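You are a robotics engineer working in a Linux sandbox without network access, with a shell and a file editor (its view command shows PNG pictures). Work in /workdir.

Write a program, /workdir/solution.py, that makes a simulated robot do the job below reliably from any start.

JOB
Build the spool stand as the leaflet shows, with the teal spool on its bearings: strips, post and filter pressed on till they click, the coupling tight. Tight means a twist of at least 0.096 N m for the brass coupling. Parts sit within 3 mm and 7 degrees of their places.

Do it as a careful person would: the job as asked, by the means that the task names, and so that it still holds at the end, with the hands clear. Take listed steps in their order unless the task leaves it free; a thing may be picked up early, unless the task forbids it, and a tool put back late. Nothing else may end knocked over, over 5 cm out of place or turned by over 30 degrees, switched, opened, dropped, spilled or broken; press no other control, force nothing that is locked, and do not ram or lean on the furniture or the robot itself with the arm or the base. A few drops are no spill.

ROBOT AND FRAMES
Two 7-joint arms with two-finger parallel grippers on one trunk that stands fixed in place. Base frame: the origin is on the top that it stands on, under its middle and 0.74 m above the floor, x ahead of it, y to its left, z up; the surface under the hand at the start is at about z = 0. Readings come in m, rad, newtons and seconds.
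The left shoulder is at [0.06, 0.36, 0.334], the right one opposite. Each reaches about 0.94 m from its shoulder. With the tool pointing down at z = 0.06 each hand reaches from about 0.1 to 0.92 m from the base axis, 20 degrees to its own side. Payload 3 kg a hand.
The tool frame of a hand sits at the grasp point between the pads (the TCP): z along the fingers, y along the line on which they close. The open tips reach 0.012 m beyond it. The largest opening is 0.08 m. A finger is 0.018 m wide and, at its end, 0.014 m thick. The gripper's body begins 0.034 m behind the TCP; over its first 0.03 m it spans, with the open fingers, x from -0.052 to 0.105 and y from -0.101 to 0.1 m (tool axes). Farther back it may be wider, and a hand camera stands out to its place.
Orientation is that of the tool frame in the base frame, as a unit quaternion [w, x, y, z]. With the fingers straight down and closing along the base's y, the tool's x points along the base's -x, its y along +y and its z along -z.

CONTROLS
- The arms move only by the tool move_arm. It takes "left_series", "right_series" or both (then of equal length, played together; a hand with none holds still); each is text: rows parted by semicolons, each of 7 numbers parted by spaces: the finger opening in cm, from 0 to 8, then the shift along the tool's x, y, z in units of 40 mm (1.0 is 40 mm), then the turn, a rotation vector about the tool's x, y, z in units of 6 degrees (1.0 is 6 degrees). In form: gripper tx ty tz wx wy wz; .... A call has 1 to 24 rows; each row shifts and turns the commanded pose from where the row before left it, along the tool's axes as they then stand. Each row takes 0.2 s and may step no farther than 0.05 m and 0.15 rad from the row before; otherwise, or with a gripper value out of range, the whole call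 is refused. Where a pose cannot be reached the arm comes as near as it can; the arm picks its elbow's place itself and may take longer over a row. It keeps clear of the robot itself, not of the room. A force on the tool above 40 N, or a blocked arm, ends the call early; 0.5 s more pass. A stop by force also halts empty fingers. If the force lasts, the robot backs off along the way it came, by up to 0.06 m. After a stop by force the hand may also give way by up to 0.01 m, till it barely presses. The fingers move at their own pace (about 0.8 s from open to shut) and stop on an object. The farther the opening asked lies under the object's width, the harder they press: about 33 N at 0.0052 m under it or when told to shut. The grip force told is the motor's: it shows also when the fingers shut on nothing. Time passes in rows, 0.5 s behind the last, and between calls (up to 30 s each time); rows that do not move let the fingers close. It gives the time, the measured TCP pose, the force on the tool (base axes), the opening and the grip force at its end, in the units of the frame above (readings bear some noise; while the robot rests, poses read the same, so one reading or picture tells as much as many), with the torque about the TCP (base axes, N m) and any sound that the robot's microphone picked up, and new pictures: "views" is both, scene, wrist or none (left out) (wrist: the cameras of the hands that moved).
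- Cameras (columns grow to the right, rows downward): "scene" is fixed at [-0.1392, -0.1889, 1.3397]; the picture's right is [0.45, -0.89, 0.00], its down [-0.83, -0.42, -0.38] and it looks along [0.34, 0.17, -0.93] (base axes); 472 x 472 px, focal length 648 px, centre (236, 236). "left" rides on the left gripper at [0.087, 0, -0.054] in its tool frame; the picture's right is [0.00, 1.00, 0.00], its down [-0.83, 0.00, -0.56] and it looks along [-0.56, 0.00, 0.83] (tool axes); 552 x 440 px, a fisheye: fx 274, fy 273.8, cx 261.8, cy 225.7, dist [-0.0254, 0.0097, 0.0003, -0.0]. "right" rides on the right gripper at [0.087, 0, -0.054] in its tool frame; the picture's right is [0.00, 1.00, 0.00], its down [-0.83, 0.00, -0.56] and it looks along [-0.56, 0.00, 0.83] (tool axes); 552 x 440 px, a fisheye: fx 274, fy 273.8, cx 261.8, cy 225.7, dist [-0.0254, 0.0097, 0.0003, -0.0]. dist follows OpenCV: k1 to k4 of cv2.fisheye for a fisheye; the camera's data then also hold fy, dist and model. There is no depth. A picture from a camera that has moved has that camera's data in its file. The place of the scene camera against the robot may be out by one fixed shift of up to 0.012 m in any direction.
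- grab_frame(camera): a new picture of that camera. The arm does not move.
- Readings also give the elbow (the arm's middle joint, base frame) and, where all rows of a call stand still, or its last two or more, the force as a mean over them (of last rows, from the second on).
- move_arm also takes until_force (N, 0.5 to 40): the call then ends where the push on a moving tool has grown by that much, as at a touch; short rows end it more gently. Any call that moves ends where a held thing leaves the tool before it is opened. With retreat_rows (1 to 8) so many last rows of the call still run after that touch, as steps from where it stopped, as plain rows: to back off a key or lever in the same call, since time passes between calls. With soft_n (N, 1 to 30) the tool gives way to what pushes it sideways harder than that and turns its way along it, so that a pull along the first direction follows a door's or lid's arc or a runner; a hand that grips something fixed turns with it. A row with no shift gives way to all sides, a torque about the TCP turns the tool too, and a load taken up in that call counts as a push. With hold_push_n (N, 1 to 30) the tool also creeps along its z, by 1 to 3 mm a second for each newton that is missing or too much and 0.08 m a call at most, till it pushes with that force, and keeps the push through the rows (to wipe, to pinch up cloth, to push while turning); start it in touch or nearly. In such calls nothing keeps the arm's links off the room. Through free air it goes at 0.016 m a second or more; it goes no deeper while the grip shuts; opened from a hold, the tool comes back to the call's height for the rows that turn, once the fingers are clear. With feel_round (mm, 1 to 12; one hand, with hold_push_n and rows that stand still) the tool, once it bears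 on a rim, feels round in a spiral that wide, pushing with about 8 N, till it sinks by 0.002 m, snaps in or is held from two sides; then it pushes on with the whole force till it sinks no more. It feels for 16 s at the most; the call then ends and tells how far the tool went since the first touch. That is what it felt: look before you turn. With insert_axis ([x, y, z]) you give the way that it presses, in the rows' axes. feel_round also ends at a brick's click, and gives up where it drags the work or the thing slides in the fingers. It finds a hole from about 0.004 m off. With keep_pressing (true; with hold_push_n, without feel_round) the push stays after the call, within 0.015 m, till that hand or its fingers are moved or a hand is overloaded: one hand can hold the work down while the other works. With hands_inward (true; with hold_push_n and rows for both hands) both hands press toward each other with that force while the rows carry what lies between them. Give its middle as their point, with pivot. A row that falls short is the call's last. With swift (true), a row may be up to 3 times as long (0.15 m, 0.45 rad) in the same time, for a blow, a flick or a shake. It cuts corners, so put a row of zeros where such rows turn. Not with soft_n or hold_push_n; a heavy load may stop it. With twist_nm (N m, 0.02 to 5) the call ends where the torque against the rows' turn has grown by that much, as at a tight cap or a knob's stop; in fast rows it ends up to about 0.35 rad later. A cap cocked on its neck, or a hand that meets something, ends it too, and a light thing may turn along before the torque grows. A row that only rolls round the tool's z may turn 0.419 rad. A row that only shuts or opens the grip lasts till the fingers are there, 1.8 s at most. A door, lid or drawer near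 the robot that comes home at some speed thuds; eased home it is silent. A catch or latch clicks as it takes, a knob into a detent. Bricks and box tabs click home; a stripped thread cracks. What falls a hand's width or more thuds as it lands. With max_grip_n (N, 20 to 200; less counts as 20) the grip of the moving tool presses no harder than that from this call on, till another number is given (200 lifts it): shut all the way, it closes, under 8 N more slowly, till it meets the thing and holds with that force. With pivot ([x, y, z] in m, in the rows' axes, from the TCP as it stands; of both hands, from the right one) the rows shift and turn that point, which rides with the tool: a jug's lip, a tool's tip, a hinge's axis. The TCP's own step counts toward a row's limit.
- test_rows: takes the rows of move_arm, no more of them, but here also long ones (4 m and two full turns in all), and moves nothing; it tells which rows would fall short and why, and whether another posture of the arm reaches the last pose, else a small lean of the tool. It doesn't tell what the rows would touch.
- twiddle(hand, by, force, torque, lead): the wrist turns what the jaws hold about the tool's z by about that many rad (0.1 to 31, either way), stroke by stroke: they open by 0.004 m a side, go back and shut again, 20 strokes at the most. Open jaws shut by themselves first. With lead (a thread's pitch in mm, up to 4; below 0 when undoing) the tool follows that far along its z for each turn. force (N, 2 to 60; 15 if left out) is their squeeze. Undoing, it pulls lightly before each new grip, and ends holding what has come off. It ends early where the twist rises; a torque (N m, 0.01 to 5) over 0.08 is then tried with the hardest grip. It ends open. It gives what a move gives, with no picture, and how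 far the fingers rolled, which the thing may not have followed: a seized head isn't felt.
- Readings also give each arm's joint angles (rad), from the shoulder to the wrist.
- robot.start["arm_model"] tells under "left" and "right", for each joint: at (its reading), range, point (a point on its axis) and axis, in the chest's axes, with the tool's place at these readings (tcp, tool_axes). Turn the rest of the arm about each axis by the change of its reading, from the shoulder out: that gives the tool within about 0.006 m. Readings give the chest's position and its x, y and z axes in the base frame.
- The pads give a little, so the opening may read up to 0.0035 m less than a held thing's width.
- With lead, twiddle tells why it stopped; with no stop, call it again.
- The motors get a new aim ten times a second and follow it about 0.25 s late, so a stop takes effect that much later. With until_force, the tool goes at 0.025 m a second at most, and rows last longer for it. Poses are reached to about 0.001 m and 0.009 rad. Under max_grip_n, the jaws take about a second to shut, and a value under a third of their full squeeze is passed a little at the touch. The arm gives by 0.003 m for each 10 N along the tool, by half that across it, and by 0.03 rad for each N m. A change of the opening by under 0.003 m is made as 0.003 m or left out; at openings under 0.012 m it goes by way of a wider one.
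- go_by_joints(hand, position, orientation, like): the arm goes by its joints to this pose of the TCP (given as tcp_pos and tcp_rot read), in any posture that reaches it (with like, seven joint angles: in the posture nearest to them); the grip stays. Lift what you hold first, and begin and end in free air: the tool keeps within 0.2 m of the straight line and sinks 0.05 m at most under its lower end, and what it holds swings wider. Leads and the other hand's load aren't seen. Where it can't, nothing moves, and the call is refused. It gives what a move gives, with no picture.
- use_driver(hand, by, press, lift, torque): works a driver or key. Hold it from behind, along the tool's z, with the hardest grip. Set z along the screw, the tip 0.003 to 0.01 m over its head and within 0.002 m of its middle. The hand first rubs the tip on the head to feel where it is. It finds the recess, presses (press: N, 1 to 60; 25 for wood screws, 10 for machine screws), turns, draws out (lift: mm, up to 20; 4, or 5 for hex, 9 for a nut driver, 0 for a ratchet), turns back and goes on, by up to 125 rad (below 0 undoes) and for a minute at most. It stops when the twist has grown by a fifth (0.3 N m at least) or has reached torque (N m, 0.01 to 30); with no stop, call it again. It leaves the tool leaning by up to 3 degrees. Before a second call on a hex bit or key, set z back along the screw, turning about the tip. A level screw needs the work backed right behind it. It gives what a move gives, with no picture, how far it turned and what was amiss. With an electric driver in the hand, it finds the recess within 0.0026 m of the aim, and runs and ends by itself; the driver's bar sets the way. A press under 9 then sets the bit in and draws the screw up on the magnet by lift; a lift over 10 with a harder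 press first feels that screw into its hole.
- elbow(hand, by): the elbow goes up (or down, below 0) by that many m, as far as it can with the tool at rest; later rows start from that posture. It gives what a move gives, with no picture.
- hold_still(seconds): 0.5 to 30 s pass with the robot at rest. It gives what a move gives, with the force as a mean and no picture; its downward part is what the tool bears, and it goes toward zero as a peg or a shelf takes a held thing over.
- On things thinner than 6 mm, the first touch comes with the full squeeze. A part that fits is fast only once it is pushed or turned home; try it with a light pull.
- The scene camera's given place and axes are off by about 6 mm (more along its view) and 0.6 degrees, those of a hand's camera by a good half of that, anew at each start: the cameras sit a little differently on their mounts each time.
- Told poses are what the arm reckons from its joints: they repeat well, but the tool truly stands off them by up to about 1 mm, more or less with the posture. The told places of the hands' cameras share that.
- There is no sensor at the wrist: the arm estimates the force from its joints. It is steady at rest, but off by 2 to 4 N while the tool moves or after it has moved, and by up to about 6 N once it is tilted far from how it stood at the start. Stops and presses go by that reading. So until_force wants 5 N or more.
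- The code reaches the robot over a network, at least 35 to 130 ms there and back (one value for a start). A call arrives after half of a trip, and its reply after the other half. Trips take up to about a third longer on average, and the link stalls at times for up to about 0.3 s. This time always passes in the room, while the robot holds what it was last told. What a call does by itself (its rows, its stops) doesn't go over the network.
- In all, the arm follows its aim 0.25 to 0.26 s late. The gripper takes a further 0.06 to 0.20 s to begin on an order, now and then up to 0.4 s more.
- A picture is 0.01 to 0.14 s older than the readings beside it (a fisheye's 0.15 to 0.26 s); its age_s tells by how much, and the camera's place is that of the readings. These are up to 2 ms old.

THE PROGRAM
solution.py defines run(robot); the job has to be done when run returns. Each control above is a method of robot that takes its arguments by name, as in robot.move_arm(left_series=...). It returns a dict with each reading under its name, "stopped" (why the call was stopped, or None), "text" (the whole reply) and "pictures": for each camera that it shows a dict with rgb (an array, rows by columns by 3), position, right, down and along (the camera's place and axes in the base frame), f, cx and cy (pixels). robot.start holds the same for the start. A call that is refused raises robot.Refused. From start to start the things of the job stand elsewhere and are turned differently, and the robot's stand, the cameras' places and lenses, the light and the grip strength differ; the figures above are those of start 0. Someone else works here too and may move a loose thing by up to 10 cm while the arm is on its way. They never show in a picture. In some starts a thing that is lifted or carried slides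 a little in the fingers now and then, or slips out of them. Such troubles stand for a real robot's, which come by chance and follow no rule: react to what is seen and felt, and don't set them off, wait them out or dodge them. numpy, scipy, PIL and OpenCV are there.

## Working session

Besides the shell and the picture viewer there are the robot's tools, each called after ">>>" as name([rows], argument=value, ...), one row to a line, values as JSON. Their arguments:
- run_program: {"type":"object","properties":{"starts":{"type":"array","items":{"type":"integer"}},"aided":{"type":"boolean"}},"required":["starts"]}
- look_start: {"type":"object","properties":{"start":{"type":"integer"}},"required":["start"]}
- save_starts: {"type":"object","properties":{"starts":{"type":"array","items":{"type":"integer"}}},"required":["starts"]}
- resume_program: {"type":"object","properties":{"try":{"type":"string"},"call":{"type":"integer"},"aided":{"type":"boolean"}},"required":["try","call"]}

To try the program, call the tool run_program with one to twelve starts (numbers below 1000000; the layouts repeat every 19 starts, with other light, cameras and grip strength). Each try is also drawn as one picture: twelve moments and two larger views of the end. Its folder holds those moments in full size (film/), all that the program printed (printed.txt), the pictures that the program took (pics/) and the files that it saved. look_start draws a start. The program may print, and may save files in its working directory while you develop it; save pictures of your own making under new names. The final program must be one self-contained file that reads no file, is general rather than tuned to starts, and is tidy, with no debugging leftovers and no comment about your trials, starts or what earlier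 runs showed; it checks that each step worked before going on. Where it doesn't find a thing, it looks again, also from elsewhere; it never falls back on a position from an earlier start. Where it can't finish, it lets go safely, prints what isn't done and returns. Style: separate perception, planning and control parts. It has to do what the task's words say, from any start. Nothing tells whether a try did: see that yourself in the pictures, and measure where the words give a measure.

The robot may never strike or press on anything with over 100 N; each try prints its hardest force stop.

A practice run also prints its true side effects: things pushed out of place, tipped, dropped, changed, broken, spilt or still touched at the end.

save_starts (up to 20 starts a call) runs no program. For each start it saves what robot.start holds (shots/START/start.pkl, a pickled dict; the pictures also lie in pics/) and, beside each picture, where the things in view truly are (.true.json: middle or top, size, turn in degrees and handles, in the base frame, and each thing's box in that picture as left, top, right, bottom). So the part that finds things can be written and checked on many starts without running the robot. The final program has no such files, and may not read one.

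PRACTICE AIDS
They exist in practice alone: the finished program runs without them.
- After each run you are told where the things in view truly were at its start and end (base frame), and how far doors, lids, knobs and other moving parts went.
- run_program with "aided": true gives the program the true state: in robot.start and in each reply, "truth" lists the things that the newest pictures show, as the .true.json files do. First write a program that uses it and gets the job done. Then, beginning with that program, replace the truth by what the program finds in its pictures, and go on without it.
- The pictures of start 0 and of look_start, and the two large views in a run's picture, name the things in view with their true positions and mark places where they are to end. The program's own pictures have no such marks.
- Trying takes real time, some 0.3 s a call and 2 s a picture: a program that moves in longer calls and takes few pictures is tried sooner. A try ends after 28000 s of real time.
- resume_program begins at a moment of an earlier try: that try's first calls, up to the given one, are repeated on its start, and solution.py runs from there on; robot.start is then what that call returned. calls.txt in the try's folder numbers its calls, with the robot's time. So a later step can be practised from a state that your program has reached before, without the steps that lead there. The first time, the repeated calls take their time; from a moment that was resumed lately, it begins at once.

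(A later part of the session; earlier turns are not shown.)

```bash
cd /workdir; ls; wc -l dev/src/* dev/*.py
```

```text
data
dev
pics
runs
shots
solution.py
start0
tmp
   164 dev/src/00_head.py
    27 dev/src/10_hand.py
    85 dev/src/15_shapes.py
    67 dev/src/16_kit.py
   243 dev/src/20_fit.py
   102 dev/src/25_find.py
    81 dev/src/30_cell.py
   284 dev/src/40_kin.py
   185 dev/src/45_grasps.py
   110 dev/src/60_arm.py
   148 dev/src/65_crew.py
   104 dev/src/70_skills.py
     4 dev/build.py
    42 dev/dbg.py
    15 dev/fits.py
    87 dev/harness.py
    21 dev/kin0.py
    47 dev/lib0.py
    19 dev/load.py
    12 dev/mkcells.py
    36 dev/refine.py
    11 dev/t1.py
    19 dev/t_find.py
    31 dev/t_fit.py
    19 dev/t_plan.py
    27 dev/vis.py
    29 dev/x1.py
    17 dev/x_survey.py
    55 dev/xlib.py
  2091 total
```

```bash
cd /workdir; cat dev/src/00_head.py dev/src/10_hand.py dev/src/15_shapes.py dev/src/16_kit.py
```

```text
"""Builds the spool stand of the leaflet with two arms.

The file has four parts: geometry and the shapes of the kit, perception, planning, and control.
Lengths are in metres, angles in radians, and poses are 4 x 4 matrices in the base frame.
"""
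import copy
import itertools

import cv2
import numpy as np
from scipy import ndimage
from scipy.spatial import ConvexHull
from scipy.spatial.transform import Rotation

MM = 0.001
DEG = np.pi / 180
SIDES = ("left", "right")
OTHER = {"left": "right", "right": "left"}


class Trouble(Exception):
    """A step did not work out; the text tells what was seen or felt."""


# ======================================================================================
# Geometry
# ======================================================================================

def pose_of(rot=np.eye(3), pos=(0, 0, 0)):
    pose = np.eye(4)
    pose[:3, :3], pose[:3, 3] = rot, pos
    return pose


def shift(x=0.0, y=0.0, z=0.0):
    return pose_of(pos=(x, y, z))


def turn(x=0.0, y=0.0, z=0.0):
    """The rotation with this rotation vector."""
    return pose_of(cv2.Rodrigues(np.array([x, y, z], float))[0])


def from_axes(y, z, pos=(0, 0, 0)):
    """The pose with this z axis whose y axis is as near to the given one as can be."""
    z = unit(z)
    x = unit(np.cross(y, z))
    return pose_of(np.stack([x, np.cross(z, x), z], 1), pos)


def inverse(pose):
    return pose_of(pose[:3, :3].T, -pose[:3, :3].T @ pose[:3, 3])


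def apply(pose, points):
    return np.asarray(points, float) @ pose[:3, :3].T + pose[:3, 3]


def unit(vectors):
    vectors = np.asarray(vectors, float)
    return vectors / (np.linalg.norm(vectors, axis=-1, keepdims=True) + 1e-12)


def rotvec(rot):
    return Rotation.from_matrix(rot[:3, :3]).as_rotvec()


def yaw_of(pose):
    return np.arctan2(pose[1, 0], pose[0, 0])


def apart(a, b):
    """Distance and angle between two poses."""
    return np.linalg.norm(a[:3, 3] - b[:3, 3]), np.linalg.norm(rotvec(a[:3, :3].T @ b[:3, :3]))


def blend(a, b, share):
    """The pose that share of the way from a to b."""
    rot = a @ turn(*share * rotvec(a[:3, :3].T @ b[:3, :3]))
    return pose_of(rot[:3, :3], a[:3, 3] + share * (b[:3, 3] - a[:3, 3]))


def between(a, b, step, angle_step):
    """Poses on the straight way from a (left out) to b, no farther apart than the steps."""
    distance, angle = apart(a, b)
    count = max(1, int(np.ceil(max(distance / step, angle / angle_step))))
    return [blend(a, b, (k + 1) / count) for k in range(count)]


class Boxes:
    """A set of oriented boxes."""

    def __init__(self, poses=(), halves=()):
        self.poses = np.array(poses, float).reshape(-1, 4, 4)
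        self.halves = np.array(halves, float).reshape(-1, 3)

    @staticmethod
    def spans(*spans):
        """Boxes from (x0, x1, y0, y1, z0, z1) in millimetres."""
        spans = np.array(spans, float).reshape(-1, 3, 2) * MM
        return Boxes([shift(*s.mean(1)) for s in spans], np.abs(spans[..., 1] - spans[..., 0]) / 2)

    def __add__(self, other):
        return Boxes(np.concatenate([self.poses, other.poses]), np.concatenate([self.halves, other.halves]))

    def __len__(self):
        return len(self.halves)

    def moved(self, pose):
        return Boxes(pose @ self.poses, self.halves)

    def grown(self, margin):
        return Boxes(self.poses, self.halves + margin)

    def distances(self, points):
        """Signed distance of each point to each box."""
        rots = self.poses[:, :3, :3]
        local = points @ rots.transpose(1, 0, 2).reshape(3, -1)
        local = local.reshape(*points.shape[:-1], -1, 3) - np.einsum("bi,bij->bj", self.poses[:, :3, 3], rots)
        over = np.abs(local) - self.halves
        x, y, z = over[..., 0], over[..., 1], over[..., 2]
        outside = np.sqrt(np.maximum(x, 0) ** 2 + np.maximum(y, 0) ** 2 + np.maximum(z, 0) ** 2)
        return outside + np.minimum(np.maximum(np.maximum(x, y), z), 0)

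    def gaps(self, other):
        """The gap between each of these boxes and each of the others."""
        a, b = np.indices((len(self), len(other))).reshape(2, -1)
        return box_gaps(self.poses[a], self.halves[a], other.poses[b], other.halves[b]).reshape(len(self), len(other))

    def near(self, points, distance):
        """Those of the boxes that may come within this distance of the box round the points."""
        points = points.reshape(-1, 3)
        low, high = points.min(0) - distance, points.max(0) + distance
        extents = np.einsum("bij,bj->bi", np.abs(self.poses[:, :3, :3]), self.halves)
        keep = ((self.poses[:, :3, 3] + extents > low) & (self.poses[:, :3, 3] - extents < high)).all(1)
        return Boxes(self.poses[keep], self.halves[keep])

    def hide(self, eye, points):
        """Which of the points lie behind a box as seen from the eye."""
        rots = self.poses[:, :3, :3]
        origin = np.einsum("bi,bij->bj", eye - self.poses[:, :3, 3], rots)
        rays = np.einsum("ni,bij->nbj", points - eye, rots) + 1e-12
        one, two = (-self.halves - origin) / rays, (self.halves - origin) / rays
        enter, leave = np.minimum(one, two).max(-1), np.maximum(one, two).min(-1)
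        return ((enter < leave) & (enter > 0) & (enter < 1)).any(-1)


def box_gaps(poses_a, halves_a, poses_b, halves_b):
    """For pairs of boxes, the widest gap along a separating axis (below zero: they overlap)."""
    rot_a = poses_a[:, :3, :3]
    c = rot_a.transpose(0, 2, 1) @ poses_b[:, :3, :3]
    t = np.einsum("ni,nij->nj", poses_b[:, :3, 3] - poses_a[:, :3, 3], rot_a)
    m = np.abs(c)
    face_a = np.abs(t) - halves_a - np.einsum("nij,nj->ni", m, halves_b)
    face_b = np.abs(np.einsum("ni,nij->nj", t, c)) - halves_b - np.einsum("nij,ni->nj", m, halves_a)
    i, k = [1, 2, 0], [2, 0, 1]
    edge = (np.abs(t[:, k, None] * c[:, i] - t[:, i, None] * c[:, k])
            - halves_a[:, i, None] * m[:, k] - halves_a[:, k, None] * m[:, i]
            - halves_b[:, None, i] * m[:, :, k] - halves_b[:, None, k] * m[:, :, i])
    length = np.sqrt(np.maximum(1 - c * c, 1e-9))
    edge = np.where(length > 0.05, edge / length, -np.inf)
    return np.maximum(np.maximum(face_a.max(1), face_b.max(1)), edge.max((1, 2)))


# ======================================================================================
# Shapes of the hand and of the kit
# ======================================================================================

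TIP = 0.012             # how far the fingers reach beyond the TCP
LENS = from_axes((-0.8262, 0, -0.5634), (-0.5634, 0, 0.8262), (0.087, 0, -0.054))   # camera in the tool frame
DOWN = turn(y=np.pi)    # fingers down, camera towards the robot

GRIPPER = Boxes.spans((-20, 20, -102, 102, -60, -34), (-23, 23, -102, 102, -100, -60), (-31, 31, -55, 55, -104, -55))
CAMERA = Boxes.spans((-22, 22, -10, 24, -26, 1)).moved(LENS) + Boxes.spans((25, 85, -12, 12, -125, -85))
PALM = GRIPPER + CAMERA + Boxes.spans((-52.5, 0, -18, 18, -100, -46))


def finger_boxes(opening):
    half = opening / 2 / MM
    return Boxes.spans(*[span for s in (1, -1) for span in (
        (-9, 9, s * half, s * (half + 14.5), -9, 12), (-10.5, 10.5, s * half, s * (half + 26), -34, -9))])


WRIST = Boxes.spans((-48, 48, -48, 48, -260, -100))


def finger_shadows(opening):
    """What the fingers hide, with a little to spare."""
    return finger_boxes(opening).grown(0.5 * MM)


# For each colour, the weights of red, green and blue whose sum is high on it and low on its surroundings.
KEYS = {"blue": (-0.6, -0.4, 1), "yellow": (0.5, 0.5, -1), "pink": (1, -0.8, -0.2), "brass": (0.8, 0.2, -1),
        "red": (1, -0.6, -0.4), "teal": (-1, 0.6, 0.4), "white": (0.4, 0.35, 0.25), "black": (-0.4, -0.35, -0.25)}
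COLOURS = list(KEYS)


def ring(radius, x=0.0, y=0.0, corners=28):
    angles = np.arange(corners) * 2 * np.pi / corners
    return np.c_[x + radius * np.cos(angles), y + radius * np.sin(angles)]


def oblong(x0, x1, y0, y1, radius=0.0):
    """A rectangle with round corners, anticlockwise."""
    angles = np.linspace(0, np.pi / 2, 7 if radius else 1)
    centres = [(x1 - radius, y1 - radius), (x0 + radius, y1 - radius), (x0 + radius, y0 + radius), (x1 - radius, y0 + radius)]
    return np.array([(x + radius * np.cos(a + k * np.pi / 2), y + radius * np.sin(a + k * np.pi / 2))
                     for k, (x, y) in enumerate(centres) for a in angles])


def layers(*pairs):
    """The corners of outlines at their heights: outline, z, outline, z, ..."""
    return np.vstack([np.c_[outline, np.full(len(outline), z)] for outline, z in zip(pairs[::2], pairs[1::2])])


def prism(outline, z0, z1):
    return layers(outline, z0, outline, z1)


class Shape:
    """A thing as convex pieces, with points on its edges for the camera and boxes for the planner."""

    def __init__(self, pieces, boxes, marks=(), spacing=2.5):
        """pieces: (corners, colour or None); marks: (outline with its colour to the left, z, facing, colour); in mm."""
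        self.boxes = boxes
        self.planes, self.piece_colours, samples = [], [], []
        for corners, colour in pieces:
            hull = ConvexHull(corners)
            self.planes.append(np.unique(hull.equations.round(5), axis=0) * (1, 1, 1, MM))
            self.piece_colours.append(COLOURS.index(colour) if colour else -1)
            for face, slot in itertools.product(range(len(hull.simplices)) if colour else (), range(3)):
                other = hull.neighbors[face, slot]
                one, two = hull.equations[[face, other], :3]
                if face < other and one @ two < 0.9999:
                    a, b = corners[np.delete(hull.simplices[face], slot)]
                    samples += [(*p, *unit(b - a), *one, *two, COLOURS.index(colour), 0) for p in self.along(a, b, spacing)]
        for outline, z, facing, colour in marks:
            corners = layers(outline, z)
            for a, b in zip(corners, np.roll(corners, -1, 0)):
                outward = np.cross(unit(b - a), (0, 0, 1))
                samples += [(*p, *unit(b - a), 0, 0, facing, *outward, COLOURS.index(colour), 1) for p in self.along(a, b, spacing)]
        samples = np.array(samples)
        self.points, self.tangents = samples[:, :3] * MM, samples[:, 3:6]
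        self.faces, self.others = samples[:, 6:9], samples[:, 9:12]
        self.colours, self.is_mark = samples[:, 12].astype(int), samples[:, 13] > 0
        self.corners = np.vstack([corners for corners, _ in pieces]) * MM
        self.middle = (self.corners.min(0) + self.corners.max(0)) / 2
        self.radius = np.linalg.norm(self.corners - self.middle, axis=1).max()

    @staticmethod
    def along(a, b, spacing):
        count = max(1, int(np.linalg.norm(b - a) / spacing))
        return a + (np.arange(count)[:, None] + 0.5) / count * (b - a)

    def edges_seen_from(self, eye):
        """The points on the outline and on the marks that face the eye, with their outward directions."""
        rays = unit(eye - self.points)
        one, two = (rays * self.faces).sum(1), (rays * self.others).sum(1)
        index = np.nonzero(np.where(self.is_mark, one > 0.25, one * two < 0))[0]
        across = unit(np.cross(self.tangents[index], rays[index]))
        side = self.others[index] + self.faces[index] * ~self.is_mark[index, None]
        return index, across * np.sign((across * side).sum(1))[:, None]

    def hits(self, eye, points):
        """Where the ray from the eye through each point enters each piece (1 at the point, infinite for a miss)."""
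        out = np.full((len(points), len(self.planes)), np.inf)
        rays = points - eye
        near = np.linalg.norm(np.cross(unit(rays), self.middle - eye), axis=1) < self.radius
        for index, planes in enumerate(self.planes if near.any() else ()):
            slopes = rays[near] @ planes[:, :3].T + 1e-15
            at = -(planes[:, :3] @ eye + planes[:, 3]) / slopes
            enter, leave = np.where(slopes < 0, at, -np.inf).max(1), np.where(slopes > 0, at, np.inf).min(1)
            out[near, index] = np.where((enter < leave) & (enter > 0), enter, np.inf)
        return out


# The kit, in millimetres. The base's origin is under its middle, with y towards its nose. A frame's origin is on
# its back between the pins, with y towards its top edge; a strip's is on its face with the holes. The other parts
# have z along their axis, from the end that goes on first.
BASE_TOP, SLOT_X, SLOT_Y, SOCKET_Y = 14.0, 16.5, -26.0, 76.0
PIN_X, PIN_TOP, PLATE, SHOULDER, RIB_TOP = 45.2, 23.8, 8.0, 23.5, 18.0

BASE_OUTLINE = np.array([(42, -96), (50, -88), (50, 44), (24, 96), (-24, 96), (-50, 44), (-50, -88), (-42, -96)], float)
BASE_HOLES = [oblong(x - 4.4, x + 4.4, SLOT_Y - 30.4, SLOT_Y + 30.4) for x in (SLOT_X, -SLOT_X)]
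BASE_HOLES.append(oblong(-13.4, 13.4, SOCKET_Y - 10.4, SOCKET_Y + 10.4))
BASE = Shape([(prism(BASE_OUTLINE, 0, BASE_TOP), None)], Boxes.spans((-50, 50, -96, 62, 0, 14), (-38, 38, 62, 96, 0, 14)),
             [(outline, BASE_TOP, 1, "white") for outline in [BASE_OUTLINE] + [hole[::-1] for hole in BASE_HOLES]], 3.0)

FRAME = Shape([(prism(oblong(-59, 59, -SHOULDER, 13.5, 11.5), 0, PLATE), "blue"), (prism(oblong(-30, 30, -35, -20), 0, PLATE), "blue"),
               (prism(oblong(-14.4, 14.4, -13.5, -5.9), 4, RIB_TOP), "blue")]
              + [(layers(ring(3.8, x), 4, ring(3.8, x), 22.2, ring(3.1, x), PIN_TOP), "blue") for x in (PIN_X, -PIN_X)]
              + [(prism(ring(5.3, x), 4, 9.5), "blue") for x in (PIN_X, -PIN_X)],
              Boxes.spans((-59, 59, -23.5, 13.5, 0, 8), (-30, 30, -35, -23, 0, 8), (-14, 14, -13.5, -5.5, 8, 18),
                          (41.5, 49.5, -4, 4, 8, 24), (-49.5, -41.5, -4, 4, 8, 24)))

STRIP = Shape([(prism(np.vstack([ring(14, 45), ring(14, -45)]), 0, 9), "yellow")], Boxes.spans((-59, 59, -14, 14, 0, 9)))

SEAL = [(outline, z, np.sign(z), "red") for outline in (ring(8.7), ring(5.9, corners=20)[::-1]) for z in (3.5, -3.5)]
BEARING = Shape([(prism(ring(11), -3.5, 3.5), None)], Boxes.spans((-11, 11, -11, 11, -3.5, 3.5)), SEAL)

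POST = Shape([(prism(oblong(-13, 13, -10, 10), 0, 70), "blue"), (prism(ring(4), 65, 77), "blue")],
             Boxes.spans((-13, 13, -10, 10, 0, 70), (-4, 4, -4, 4, 70, 77)), spacing=2.0)

COUPLING = Shape([(prism(ring(9 / np.cos(np.pi / 6), corners=6), 0, 12), "brass"), (prism(ring(7.5), 6, 16), "brass"),
                  (prism(ring(4), 10, 23), "black")], Boxes.spans((-10.4, 10.4, -9, 9, 0, 16), (-4, 4, -4, 4, 16, 23)), spacing=1.2)

FILTER = Shape([(layers(ring(11), 0, ring(11), 22, ring(5), 28), "pink")], Boxes.spans((-11, 11, -11, 11, 0, 28)), spacing=1.8)


SPOOL = Shape([(prism(ring(80, corners=72), z, z + 3), "black") for z in (-28, 25)] + [(prism(ring(62, corners=48), -25, 25), "teal")],
              Boxes([turn(z=k * np.pi / 6) for k in range(6)], [(0.08, 0.0215, 0.028)] * 6), spacing=6.0)

LEAFLET_SLOPE = np.arctan2(265, 186)
LEAFLET = Shape([(prism(oblong(-210, 210, 0, 324), -1, 0), None)], Boxes.spans((-210, 210, 0, 324, -200, 2)),
                [(oblong(-210, 210, 0, 324), 0, 1, "white")], 8.0)


class Kind:
    """A sort of part: its shape, its colour, and the ways in which it can lie on the table (the usual one first)."""

    def __init__(self, name, shape, colour, *attitudes):
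        self.name, self.shape, self.colour = name, shape, colour
        self.rests = []
        for attitude in attitudes:
            corners = apply(attitude, shape.corners)
            low, high = corners.min(0), corners.max(0)
            self.rests.append(shift(*-(low + high)[:2] / 2, -low[2]) @ attitude)


UPRIGHT, UPSIDE_DOWN, ON_SIDE = np.eye(4), turn(x=np.pi), turn(y=np.pi / 2) @ turn(z=np.pi / 2)
KINDS = {kind.name: kind for kind in (
    Kind("base", BASE, "white", turn(z=np.pi / 2)),
    Kind("frame", FRAME, "blue", UPRIGHT),
    Kind("bearing", BEARING, "red", UPRIGHT),
    Kind("strip", STRIP, "yellow", UPRIGHT),
    Kind("post", POST, "blue", ON_SIDE),
    Kind("coupling", COUPLING, "brass", ON_SIDE),
    Kind("filter", FILTER, "pink", ON_SIDE),
    Kind("spool", SPOOL, "teal", turn(x=np.pi / 2)))}
KINDS["bearing"].rests.insert(0, shift(z=0.0145))
KINDS["spool"].rests = [shift(z=0.004) @ KINDS["spool"].rests[0]]
```

```bash
cd /workdir; cat dev/src/20_fit.py dev/src/25_find.py dev/src/30_cell.py
```

```text
# ======================================================================================
# Perception: fitting shapes to pictures
# ======================================================================================

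MIN_CONTRAST = 0.06     # the least step of a key that counts as an edge, in units of the table's brightness
BRIGHTNESS_KEYS = [COLOURS.index("white"), COLOURS.index("black")]
# For each colour: its hue, how far the hue may differ, and the least saturation.
HUES = {"blue": (-134, 16, 0.33), "yellow": (46, 10, 0.42), "pink": (-9, 12, 0.35), "brass": (41, 13, 0.33),
        "red": (4, 16, 0.14), "teal": (175, 16, 0.3), "orange": (30, 10, 0.3)}


class Guess:
    """A pose that a fit may change; the spread (mm and degrees, in its carrier's axes) tells how readily."""

    def __init__(self, pose, spread):
        self.pose = self.prior = pose
        self.spread = np.maximum(np.repeat(spread, 6 // len(spread)) * np.repeat([MM, DEG], 3), 1e-7)

    def offset(self):
        return np.r_[self.pose[:3, 3] - self.prior[:3, 3], rotvec(self.pose[:3, :3] @ self.prior[:3, :3].T)]

    def change(self, step):
        self.pose = pose_of(turn(*step[3:])[:3, :3] @ self.pose[:3, :3], self.pose[:3, 3] + step[:3])


def chained(chain):
    """The poses in the base frame of guesses that each ride on the one before."""
    return list(itertools.accumulate((guess.pose for guess in chain), np.matmul))


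class Body:
    """A thing with its place: on the table (no carrier), on another body, or in the hand of that side."""

    def __init__(self, shape, pose, spread=(0, 0), carrier=None):
        self.shape, self.carrier, self.place = shape, carrier, Guess(pose, spread)

    def chain(self, tools):
        if isinstance(self.carrier, Body):
            return self.carrier.chain(tools) + [self.place]
        return ([tools[self.carrier]] if self.carrier else []) + [self.place]

    def pose(self, tools=None):
        return chained(self.chain(tools))[-1]

    def middle(self, tools=None):
        return apply(self.pose(tools), self.shape.middle)

    def doubt(self, *spread):
        """Frees the place for the next fit."""
        self.place = Guess(self.place.pose, spread)
        return self


class View:
    """A picture of a hand's camera, with the places of both hands at that moment."""

    def __init__(self, picture, side, lens, tools, openings):
        self.side, self.lens, self.tools, self.openings = side, lens, tools, openings
        self.centre = np.array([picture["cx"], picture["cy"]])
        self.focal = np.array([picture["f"], picture["fy"]])
        self.distortion = np.r_[picture["dist"][::-1], 1]
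        self.image = self.balanced(picture["rgb"])
        self.size = np.array(self.image.shape[1::-1])
        self.keyed = {}
        red, green, blue = cv2.GaussianBlur(self.image, (0, 0), 0.8).transpose(2, 0, 1)
        top, least = np.max([red, green, blue], 0), np.min([red, green, blue], 0)
        self.hue = np.degrees(np.arctan2(np.sqrt(3) * (green - blue), 2 * red - green - blue))
        self.saturation, self.brightness = (top - least) / (top + 0.15), (red + green + blue) / 3

    @staticmethod
    def balanced(rgb):
        """The picture scaled so that its commonest grey, the table's, is one in each colour."""
        image = np.asarray(rgb, np.float32)
        sample = cv2.blur(image, (5, 5))[20:340:6, 70:-70:6].reshape(-1, 3) + 1
        tint = sample / sample.mean(1, keepdims=True)
        grey = np.ones(3)
        for width in (0.3, 0.15, 0.08):
            grey = np.median(tint[np.argsort(np.abs(tint - grey).max(1))[:int(len(tint) * (0.3 + width))]], 0)
        return image / (grey * np.median(sample.mean(1))).astype(np.float32)

    def steadied(self, *spread):
        """A copy whose fits leave this view alone; the spread tells how far its own camera may give."""
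        twin = copy.copy(self)
        twin.tools = {side: Guess(tool.pose, (0, 0)) for side, tool in self.tools.items()}
        twin.lens = Guess(self.lens.pose, spread or (0, 0))
        return twin

    def key(self, colour):
        if colour not in self.keyed:
            self.keyed[colour] = self.image @ np.array(KEYS[colour], np.float32)
        return self.keyed[colour]

    def masks(self, colour):
        """The pixels of that colour, by one or more thresholds."""
        if colour == "white":
            return [(self.brightness > level) & (self.saturation < 0.3) for level in (1.15, 1.35, 1.6)]
        hue, width, saturation = HUES[colour]
        return [(np.abs((self.hue - hue + 180) % 360 - 180) < width) & (self.saturation > saturation)]

    @property
    def chain(self):
        return [self.tools[self.side], self.lens]

    @property
    def camera(self):
        return self.tools[self.side].pose @ self.lens.pose

    def project(self, points):
        local = apply(inverse(self.camera), points)
        radius = np.hypot(local[..., 0], local[..., 1]) + 1e-12
        angle = np.arctan2(radius, local[..., 2])
        bent = angle * np.polyval(self.distortion, np.minimum(angle, 1.5) ** 2)
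        return self.centre + self.focal * local[..., :2] * (bent / radius)[..., None]

    def on_level(self, pixels, height):
        """Where the rays through the pixels meet the level plane at that height."""
        flat = (pixels - self.centre) / self.focal
        bent = angle = np.linalg.norm(flat, axis=-1, keepdims=True)
        for _ in range(3):
            angle = bent / np.polyval(self.distortion, angle ** 2)
        rays = np.concatenate([unit(flat) * np.sin(angle), np.cos(angle)], -1) @ self.camera[:3, :3].T
        eye = self.camera[:3, 3]
        return eye + rays * (height - eye[2]) / np.minimum(rays[..., 2:], -1e-3)

    def shows(self, points):
        """Which points lie in the picture and are not hidden by a hand."""
        pixels = self.project(points)
        inside = ((pixels > 4) & (pixels < self.size - 5)).all(1) & (np.linalg.norm(pixels - self.centre, axis=1) < 268)
        for side, tool in self.tools.items():
            boxes = finger_shadows(self.openings[side]) + (GRIPPER.grown(1.5 * MM) if side == self.side else PALM + WRIST)
            inside[inside] = ~boxes.moved(tool.pose).hide(self.camera[:3, 3], points[inside])
        return inside

    def sample(self, image, pixels):
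        pixels = pixels.astype(np.float32)
        return cv2.remap(image, pixels[..., 0], pixels[..., 1], cv2.INTER_CUBIC, borderMode=cv2.BORDER_REPLICATE)


class Edges:
    """The edge points of one body that should show in one view, and where the picture has them."""

    def __init__(self, view, body, scene, reach):
        """scene: all bodies that may hide it or stand behind it; reach: how far to search, in pixels."""
        self.view, self.body = view, body
        shape, pose, eye = body.shape, body.pose(view.tools), view.camera[:3, 3]
        index, outward = shape.edges_seen_from(apply(inverse(pose), eye))
        points, outward = apply(pose, shape.points[index]), outward @ pose[:3, :3].T
        pixel = np.linalg.norm(points - eye, axis=1, keepdims=True) / view.focal[0]
        beside = points + outward * pixel * 2.5
        keep = view.shows(points - outward * pixel * 1.5)
        keep[keep] = view.shows(beside[keep])
        for other in scene if keep.any() else ():
            kept = index[keep]
            local = inverse(other.pose(view.tools))
            own_eye = apply(local, eye)
            behind = other.shape.hits(own_eye, apply(local, beside[keep]))
            alike = np.array(other.shape.piece_colours) == shape.colours[kept, None]
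            if other is body:
                alike |= ~shape.is_mark[kept, None] & (np.array(shape.piece_colours) >= 0)
                spoilt = other.shape.hits(own_eye, shape.points[kept]).min(1) < 0.995
            else:
                spoilt = np.minimum(behind, other.shape.hits(own_eye, apply(local, (2 * points - beside)[keep]))).min(1) < 1
                alike |= np.isin(shape.colours[kept, None], BRIGHTNESS_KEYS)
            keep[keep] = ~(spoilt | (alike & np.isfinite(behind)).any(1))
        self.index, points, outward = index[keep], points[keep], outward[keep]
        if not keep.any():
            return
        pixels = view.project(points)
        along = unit(view.project(points + 1e-4 * shape.tangents[self.index] @ pose[:3, :3].T) - pixels)
        normals = along[:, ::-1] * (1, -1)
        self.normals = normals * np.sign((normals * (view.project(points + 1e-4 * outward) - pixels)).sum(1))[:, None]
        offsets, self.contrast = self.search(pixels, along, reach)
        self.found = pixels + self.normals * offsets[:, None]

    def search(self, pixels, along, reach):
        """Along each normal, the place where the colour's key falls most steeply, and by how much it falls."""
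        steps = np.arange(-reach - 3, reach + 3.01, 0.5)
        profiles = np.zeros((len(pixels), len(steps)))
        colours = self.body.shape.colours[self.index]
        for colour in np.unique(colours):
            rows = colours == colour
            lines = pixels[rows, None] + self.normals[rows, None] * steps[:, None]
            image = self.view.key(COLOURS[colour])
            profiles[rows] = np.mean([self.view.sample(image, lines + s * along[rows, None]) for s in (-1, 0, 1)], 0)
        slopes = -ndimage.gaussian_filter1d(profiles, 1.6, axis=1, order=1, mode="nearest") * 6
        peaks = (slopes >= np.roll(slopes, 1, 1)) & (slopes > np.roll(slopes, -1, 1)) & (np.abs(steps) <= reach + 0.5)
        best = np.argmax(peaks * slopes * np.exp(-0.7 * (steps / reach) ** 2), 1).clip(1, len(steps) - 2)
        rows = np.arange(len(best))
        before, at, after = (slopes[rows, best + k] for k in (-1, 0, 1))
        offsets = steps[best] + 0.25 * np.clip((after - before) / (2 * at - before - after + 1e-9), -1, 1)
        return offsets, at * peaks[rows, best]

    def points(self):
        return apply(self.body.pose(self.view.tools), self.body.shape.points[self.index])

    def errors(self):
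        return ((self.found - self.view.project(self.points())) * self.normals).sum(1)

    def agreeing(self):
        return (np.abs(self.errors()) < 1.0) & (self.contrast > MIN_CONTRAST)

    def slopes(self):
        """For each guess on which the points' places in the picture hang, how they follow it along their normals."""
        points = self.points()
        moved = self.view.project(points[:, None] + 1e-5 * np.eye(3)) - self.view.project(points)[:, None]
        gradient = (moved * self.normals[:, None]).sum(2) / 1e-5
        for chain, sign in ((self.body.chain(self.view.tools), 1), (self.view.chain, -1)):
            for guess, pose in zip(chain, chained(chain)):
                axes = pose[:3, :3] @ guess.pose[:3, :3].T
                yield guess, sign * np.hstack([gradient @ axes, np.cross(points - pose[:3, 3], gradient) @ axes])


def fit(views, bodies, others=(), reaches=(9, 5, 2.5, 2)):
    """Adjusts the bodies, the hands and the lenses till the edges match; gives the edges of the last round."""
    scene = list(bodies) + [body for body in others if body not in bodies]
    for reach in reaches:
        edges = [Edges(view, body, scene, reach) for view in views for body in bodies]
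        edges = [e for e in edges if len(e.index)]
        guesses = list({id(g): g for e in edges for g in e.body.chain(e.view.tools) + e.view.chain}.values())
        columns = {id(guess): slice(6 * k, 6 * k + 6) for k, guess in enumerate(guesses)}
        for scale in np.array([0.5, 0.3, 0.2]) * reach if edges else ():
            spread = np.concatenate([guess.spread for guess in guesses])
            normal, pull = np.eye(len(spread)), -np.concatenate([guess.offset() for guess in guesses]) / spread
            for e in edges:
                errors, jacobian = e.errors(), np.zeros((len(e.index), len(spread)))
                for guess, slopes in e.slopes():
                    jacobian[:, columns[id(guess)]] += slopes * guess.spread
                weights = np.clip(e.contrast / (3 * MIN_CONTRAST) - 0.25, 0, 1) / (1 + (errors / scale) ** 2) ** 2
                weights = weights / max(0.8, 0.4 * reach) ** 2
                normal += jacobian.T @ (jacobian * weights[:, None])
                pull += jacobian.T @ (weights * errors)
            change = np.linalg.solve(normal, pull) * spread
            for guess in guesses:
                guess.change(change[columns[id(guess)]])
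    return edges


def agreement(edges, body, least=12):
    """The share of the body's edge points that the pictures bear out."""
    marks = np.concatenate([e.agreeing() for e in edges if e.body is body] + [np.zeros(0)])
    return marks.sum() / max(len(marks), least)


# ======================================================================================
# Perception: finding things
# ======================================================================================

LYING = (6, 6, 0.5, 0.1, 0.1, 8)        # the spread of a thing on the table


def blobs(view, kind, rest):
    """Patches of the kind's colour and size: for each, its points on the level of the part's upper half."""
    corners = apply(rest, kind.shape.corners)
    size = np.ptp(corners, axis=0)
    height = corners[:, 2].min() + 0.7 * size[2]
    for mask in view.masks(kind.colour):
        count, labels, stats, _ = cv2.connectedComponentsWithStats(cv2.morphologyEx(mask.astype(np.uint8), cv2.MORPH_CLOSE, np.ones((3, 3))))
        for label in np.nonzero(stats[1:, cv2.CC_STAT_AREA] >= 20)[0] + 1:
            x, y, width, depth, area = stats[label]
            pixels = np.argwhere(labels[y:y + depth, x:x + width] == label)[::1 + area // 600, ::-1] + (x, y)
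            points = view.on_level(pixels, height)
            if np.linalg.norm(points.mean(0)[:2] - view.camera[:2, 3]) > 1.3 * (view.camera[2, 3] - height):
                continue
            _, sides, _ = cv2.minAreaRect(points[:, :2].astype(np.float32))
            slack = 0.6 * size[2] + 6 * MM
            if all(0.55 * wanted < seen < 1.15 * wanted + slack for seen, wanted in zip(sorted(sides), sorted(size[:2]))):
                yield points


def covered(view, body, points):
    """The share of the points that lie, as the camera sees them, on the body."""
    local = inverse(body.pose(view.tools))
    return np.isfinite(body.shape.hits(apply(local, view.camera[:3, 3]), apply(local, points)).min(1)).mean()


def poses_on_blob(kind, rest, points):
    """First guesses of how a part lies whose patch has these points."""
    centre, sides, angle = cv2.minAreaRect(points[:, :2].astype(np.float32))
    yaw = angle * DEG + (sides[1] > sides[0]) * np.pi / 2
    size = np.ptp(apply(rest, kind.shape.corners), axis=0)
    turns = 1 if kind.name == "bearing" else 2 if size[0] > 1.8 * size[1] and kind.name != "spool" else 8
    return [shift(*centre) @ turn(z=yaw + k * 2 * np.pi / turns) @ rest for k in range(turns)]


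def find(kind, views, others=(), rests=None):
    """The parts of this kind that lie in view, as (score, body), the likeliest first."""
    steady = [view.steadied() for view in views]
    found = []
    for rest in rests or kind.rests[:1]:
        patches = [(view, points) for view in steady for points in blobs(view, kind, rest)]
        tried = []
        for view, points in sorted(patches, key=lambda p: np.linalg.norm(p[1].mean(0) - p[0].camera[:3, 3])):
            if sum(np.linalg.norm(points.mean(0) - middle) < 0.6 * kind.shape.radius for middle in tried) >= 2:
                continue
            tried.append(points.mean(0))
            span = kind.shape.radius / np.linalg.norm(points.mean(0) - view.camera[:3, 3]) * view.focal[0]
            trials = []
            for pose in poses_on_blob(kind, rest, points):
                body = Body(kind.shape, pose, (10, 10, 0.5, 0.1, 0.1, 20))
                edges = fit([view], [body], others, np.clip(span * np.array([0.3, 0.2, 0.1, 0.03]), 2, 16))
                trials.append((agreement(edges, body) + covered(view, body, points), body))
            score, body = max(trials, key=lambda trial: trial[0])
            if score > 1.3:
                edges = fit([view.steadied(3, 0.4) for view in views], [body], others, (4, 2.5, 2))
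                found.append((agreement(edges, body) + covered(view, body, points) / 2 - 0.5, body))
    best = []
    for score, body in sorted(found, key=lambda item: -item[0]):
        if all(np.linalg.norm(body.middle() - other.middle()) > 0.02 + 0.15 * kind.shape.radius for _, other in best):
            best.append((score, body.doubt(*LYING)))
    return best


def find_table_edges(views):
    """The y of the table's left edge and the x of its far edge, from the orange band; None where it is not seen."""
    points = []
    for view in views:
        mask = view.masks("orange")[0].astype(np.uint8)
        thin = mask & ~cv2.dilate(cv2.morphologyEx(mask, cv2.MORPH_OPEN, np.ones((9, 9))), np.ones((5, 5)))
        points.append(view.on_level(np.argwhere(thin)[:, ::-1], 0)[:, :2])
    points = np.vstack(points)
    edges = []
    for axis, least in ((1, 0.42), (0, 0.6)):
        kept = points[(points[:, axis] > least) & (np.abs(points) < 1.3).all(1)]
        places = np.arange(least, 1.3, 0.004)
        lengths = [len(np.unique((kept[np.abs(kept[:, axis] - place) < 0.008, 1 - axis] / 0.01).round())) for place in places]
        near = kept[np.abs(kept[:, axis] - places[np.argmax(lengths)]) < 0.012, axis]
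        edges.append(np.median(near) if max(lengths) >= 12 else None)
    return edges


def find_leaflet(views, far_edge, beside):
    """The leaning leaflet that stands before the far edge, within 0.25 m of that y; as (score, body)."""
    attitude = turn(z=-np.pi / 2) @ turn(x=LEAFLET_SLOPE)
    places = np.array([(x, y, 0) for x in far_edge - np.arange(0.17, 0.28, 0.006) for y in beside + np.arange(-0.25, 0.25, 0.008)])
    low = LEAFLET.points[:, 1] < 0.15
    points = apply(attitude, LEAFLET.points[low]) + places[:, None]
    outward = 0.008 * LEAFLET.others[low] @ attitude[:3, :3].T
    scores = np.zeros(len(places))
    for view in views:
        inner, outer = (view.sample(view.key("white") + 2 * view.key("brass"), view.project(points + s * outward)) for s in (-1, 1))
        scores += (np.clip(inner - outer, -0.2, 0.4) * view.shows(points.reshape(-1, 3)).reshape(inner.shape)).sum(1)
    body = Body(LEAFLET, shift(*places[np.argmax(scores)]) @ attitude, (10, 10, 0.5, 0.1, 0.1, 4))
    return agreement(fit([view.steadied(2, 0.3) for view in views], [body], (), (10, 6, 4, 2)), body), body


# ======================================================================================
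# What is known of the room and the things in it
# ======================================================================================

TABLE = Boxes.spans((-400, 1200, -1500, 1500, -100, 0))
CAMERA_POLE = Boxes.spans((-60, 48, -48, 48, 0, 70), (-150, 55, -45, 45, 70, 130), (-250, 20, -120, 45, 130, 1300))


class Part(Body):
    """A body of the kit."""

    def __init__(self, kind, pose):
        super().__init__(kind.shape, pose, LYING)
        self.kind = kind

    def hand_to(self, carrier, pose, *spread):
        self.carrier, self.place = carrier, Guess(pose, spread)


class Cell:
    """The fixed obstacles and the parts."""

    def __init__(self, hands):
        """Till the survey has told more, only the air between and above the hands counts as free."""
        self.left_edge = max(hands["left"][1, 3] + 0.125, 0.49)
        self.far_edge = max(hand[0, 3] for hand in hands.values()) + 0.07
        self.fixtures = Boxes.spans((100, 1200, -1500, 1500, 0, 190))
        self.parts = []

    def room(self):
        walls = Boxes.spans((-400, 1200, self.left_edge / MM + 5, 2000, 0, 1500), (self.far_edge / MM + 5, 2000, -1500, 1500, 0, 1500))
        return TABLE + CAMERA_POLE + walls + self.fixtures

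    def of_kind(self, name):
        return [part for part in self.parts if part.kind.name == name]

    def held_by(self, side):
        return next((part for part in self.parts if part.carrier == side), None)

    def standing(self):
        return [part for part in self.parts if part.carrier not in SIDES]

    def obstacles(self, without=()):
        return sum((part.shape.boxes.moved(part.pose()) for part in self.standing() if part not in without), self.room())

    def is_open_table(self, body):
        """Whether a body lies on the table, clear of the fixtures and of the other parts."""
        middle = body.middle()
        others = [part for part in self.standing() if part.kind.name != "base" or middle[2] < BASE_TOP * MM]
        boxes = sum((part.shape.boxes.moved(part.pose()) for part in others), self.fixtures + CAMERA_POLE)
        return -0.1 < middle[0] < self.far_edge and middle[1] < self.left_edge and boxes.distances(middle[None]).min() > 3 * MM


def furnish(cell, views, far_views):
    """Enters the walls, the leaflet, the base and the spool into the cell."""
    left_edge, far_edge = find_table_edges(views + far_views)
    bases, spools = (find(KINDS[name], views) for name in ("base", "spool"))
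    if None in (left_edge, far_edge) or not bases or bases[0][0] < 0.6 or not spools or spools[0][0] < 0.5:
        raise Trouble("the table's edges, the base or the spool are not in sight")
    base, spool = Part(KINDS["base"], bases[0][1].pose()), Part(KINDS["spool"], spools[0][1].pose())
    score, leaflet = find_leaflet(views, far_edge, base.middle()[1])
    if score < 0.4:
        raise Trouble("the leaflet is not in sight")
    # To the right of the spool lie the things of another job, with a leaflet of their own.
    corner = apply(leaflet.pose(), (0.21, 0, 0))
    other_leaflet = Boxes.spans((0, 900, 0, 324, -200, 2)).moved(shift(*corner) @ turn(z=-np.pi / 2) @ turn(x=LEAFLET_SLOPE))
    other_things = Boxes.spans((250, 600, -1200, spool.middle()[1] / MM - 75, 0, 45))
    cell.left_edge, cell.far_edge, cell.parts = left_edge, far_edge, [base, spool]
    cell.fixtures = LEAFLET.boxes.moved(leaflet.pose()) + other_leaflet + other_things


def loose_parts(cell, kind, views, count, rests=None):
    """Enters up to so many parts of this kind that the views show on the open table."""
    found = []
    for score, body in find(kind, views, cell.standing(), rests):
        if score > 0.3 and len(found) < count and cell.is_open_table(body):
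            found.append(Part(kind, body.pose()))
            cell.parts.append(found[-1])
    return found
```

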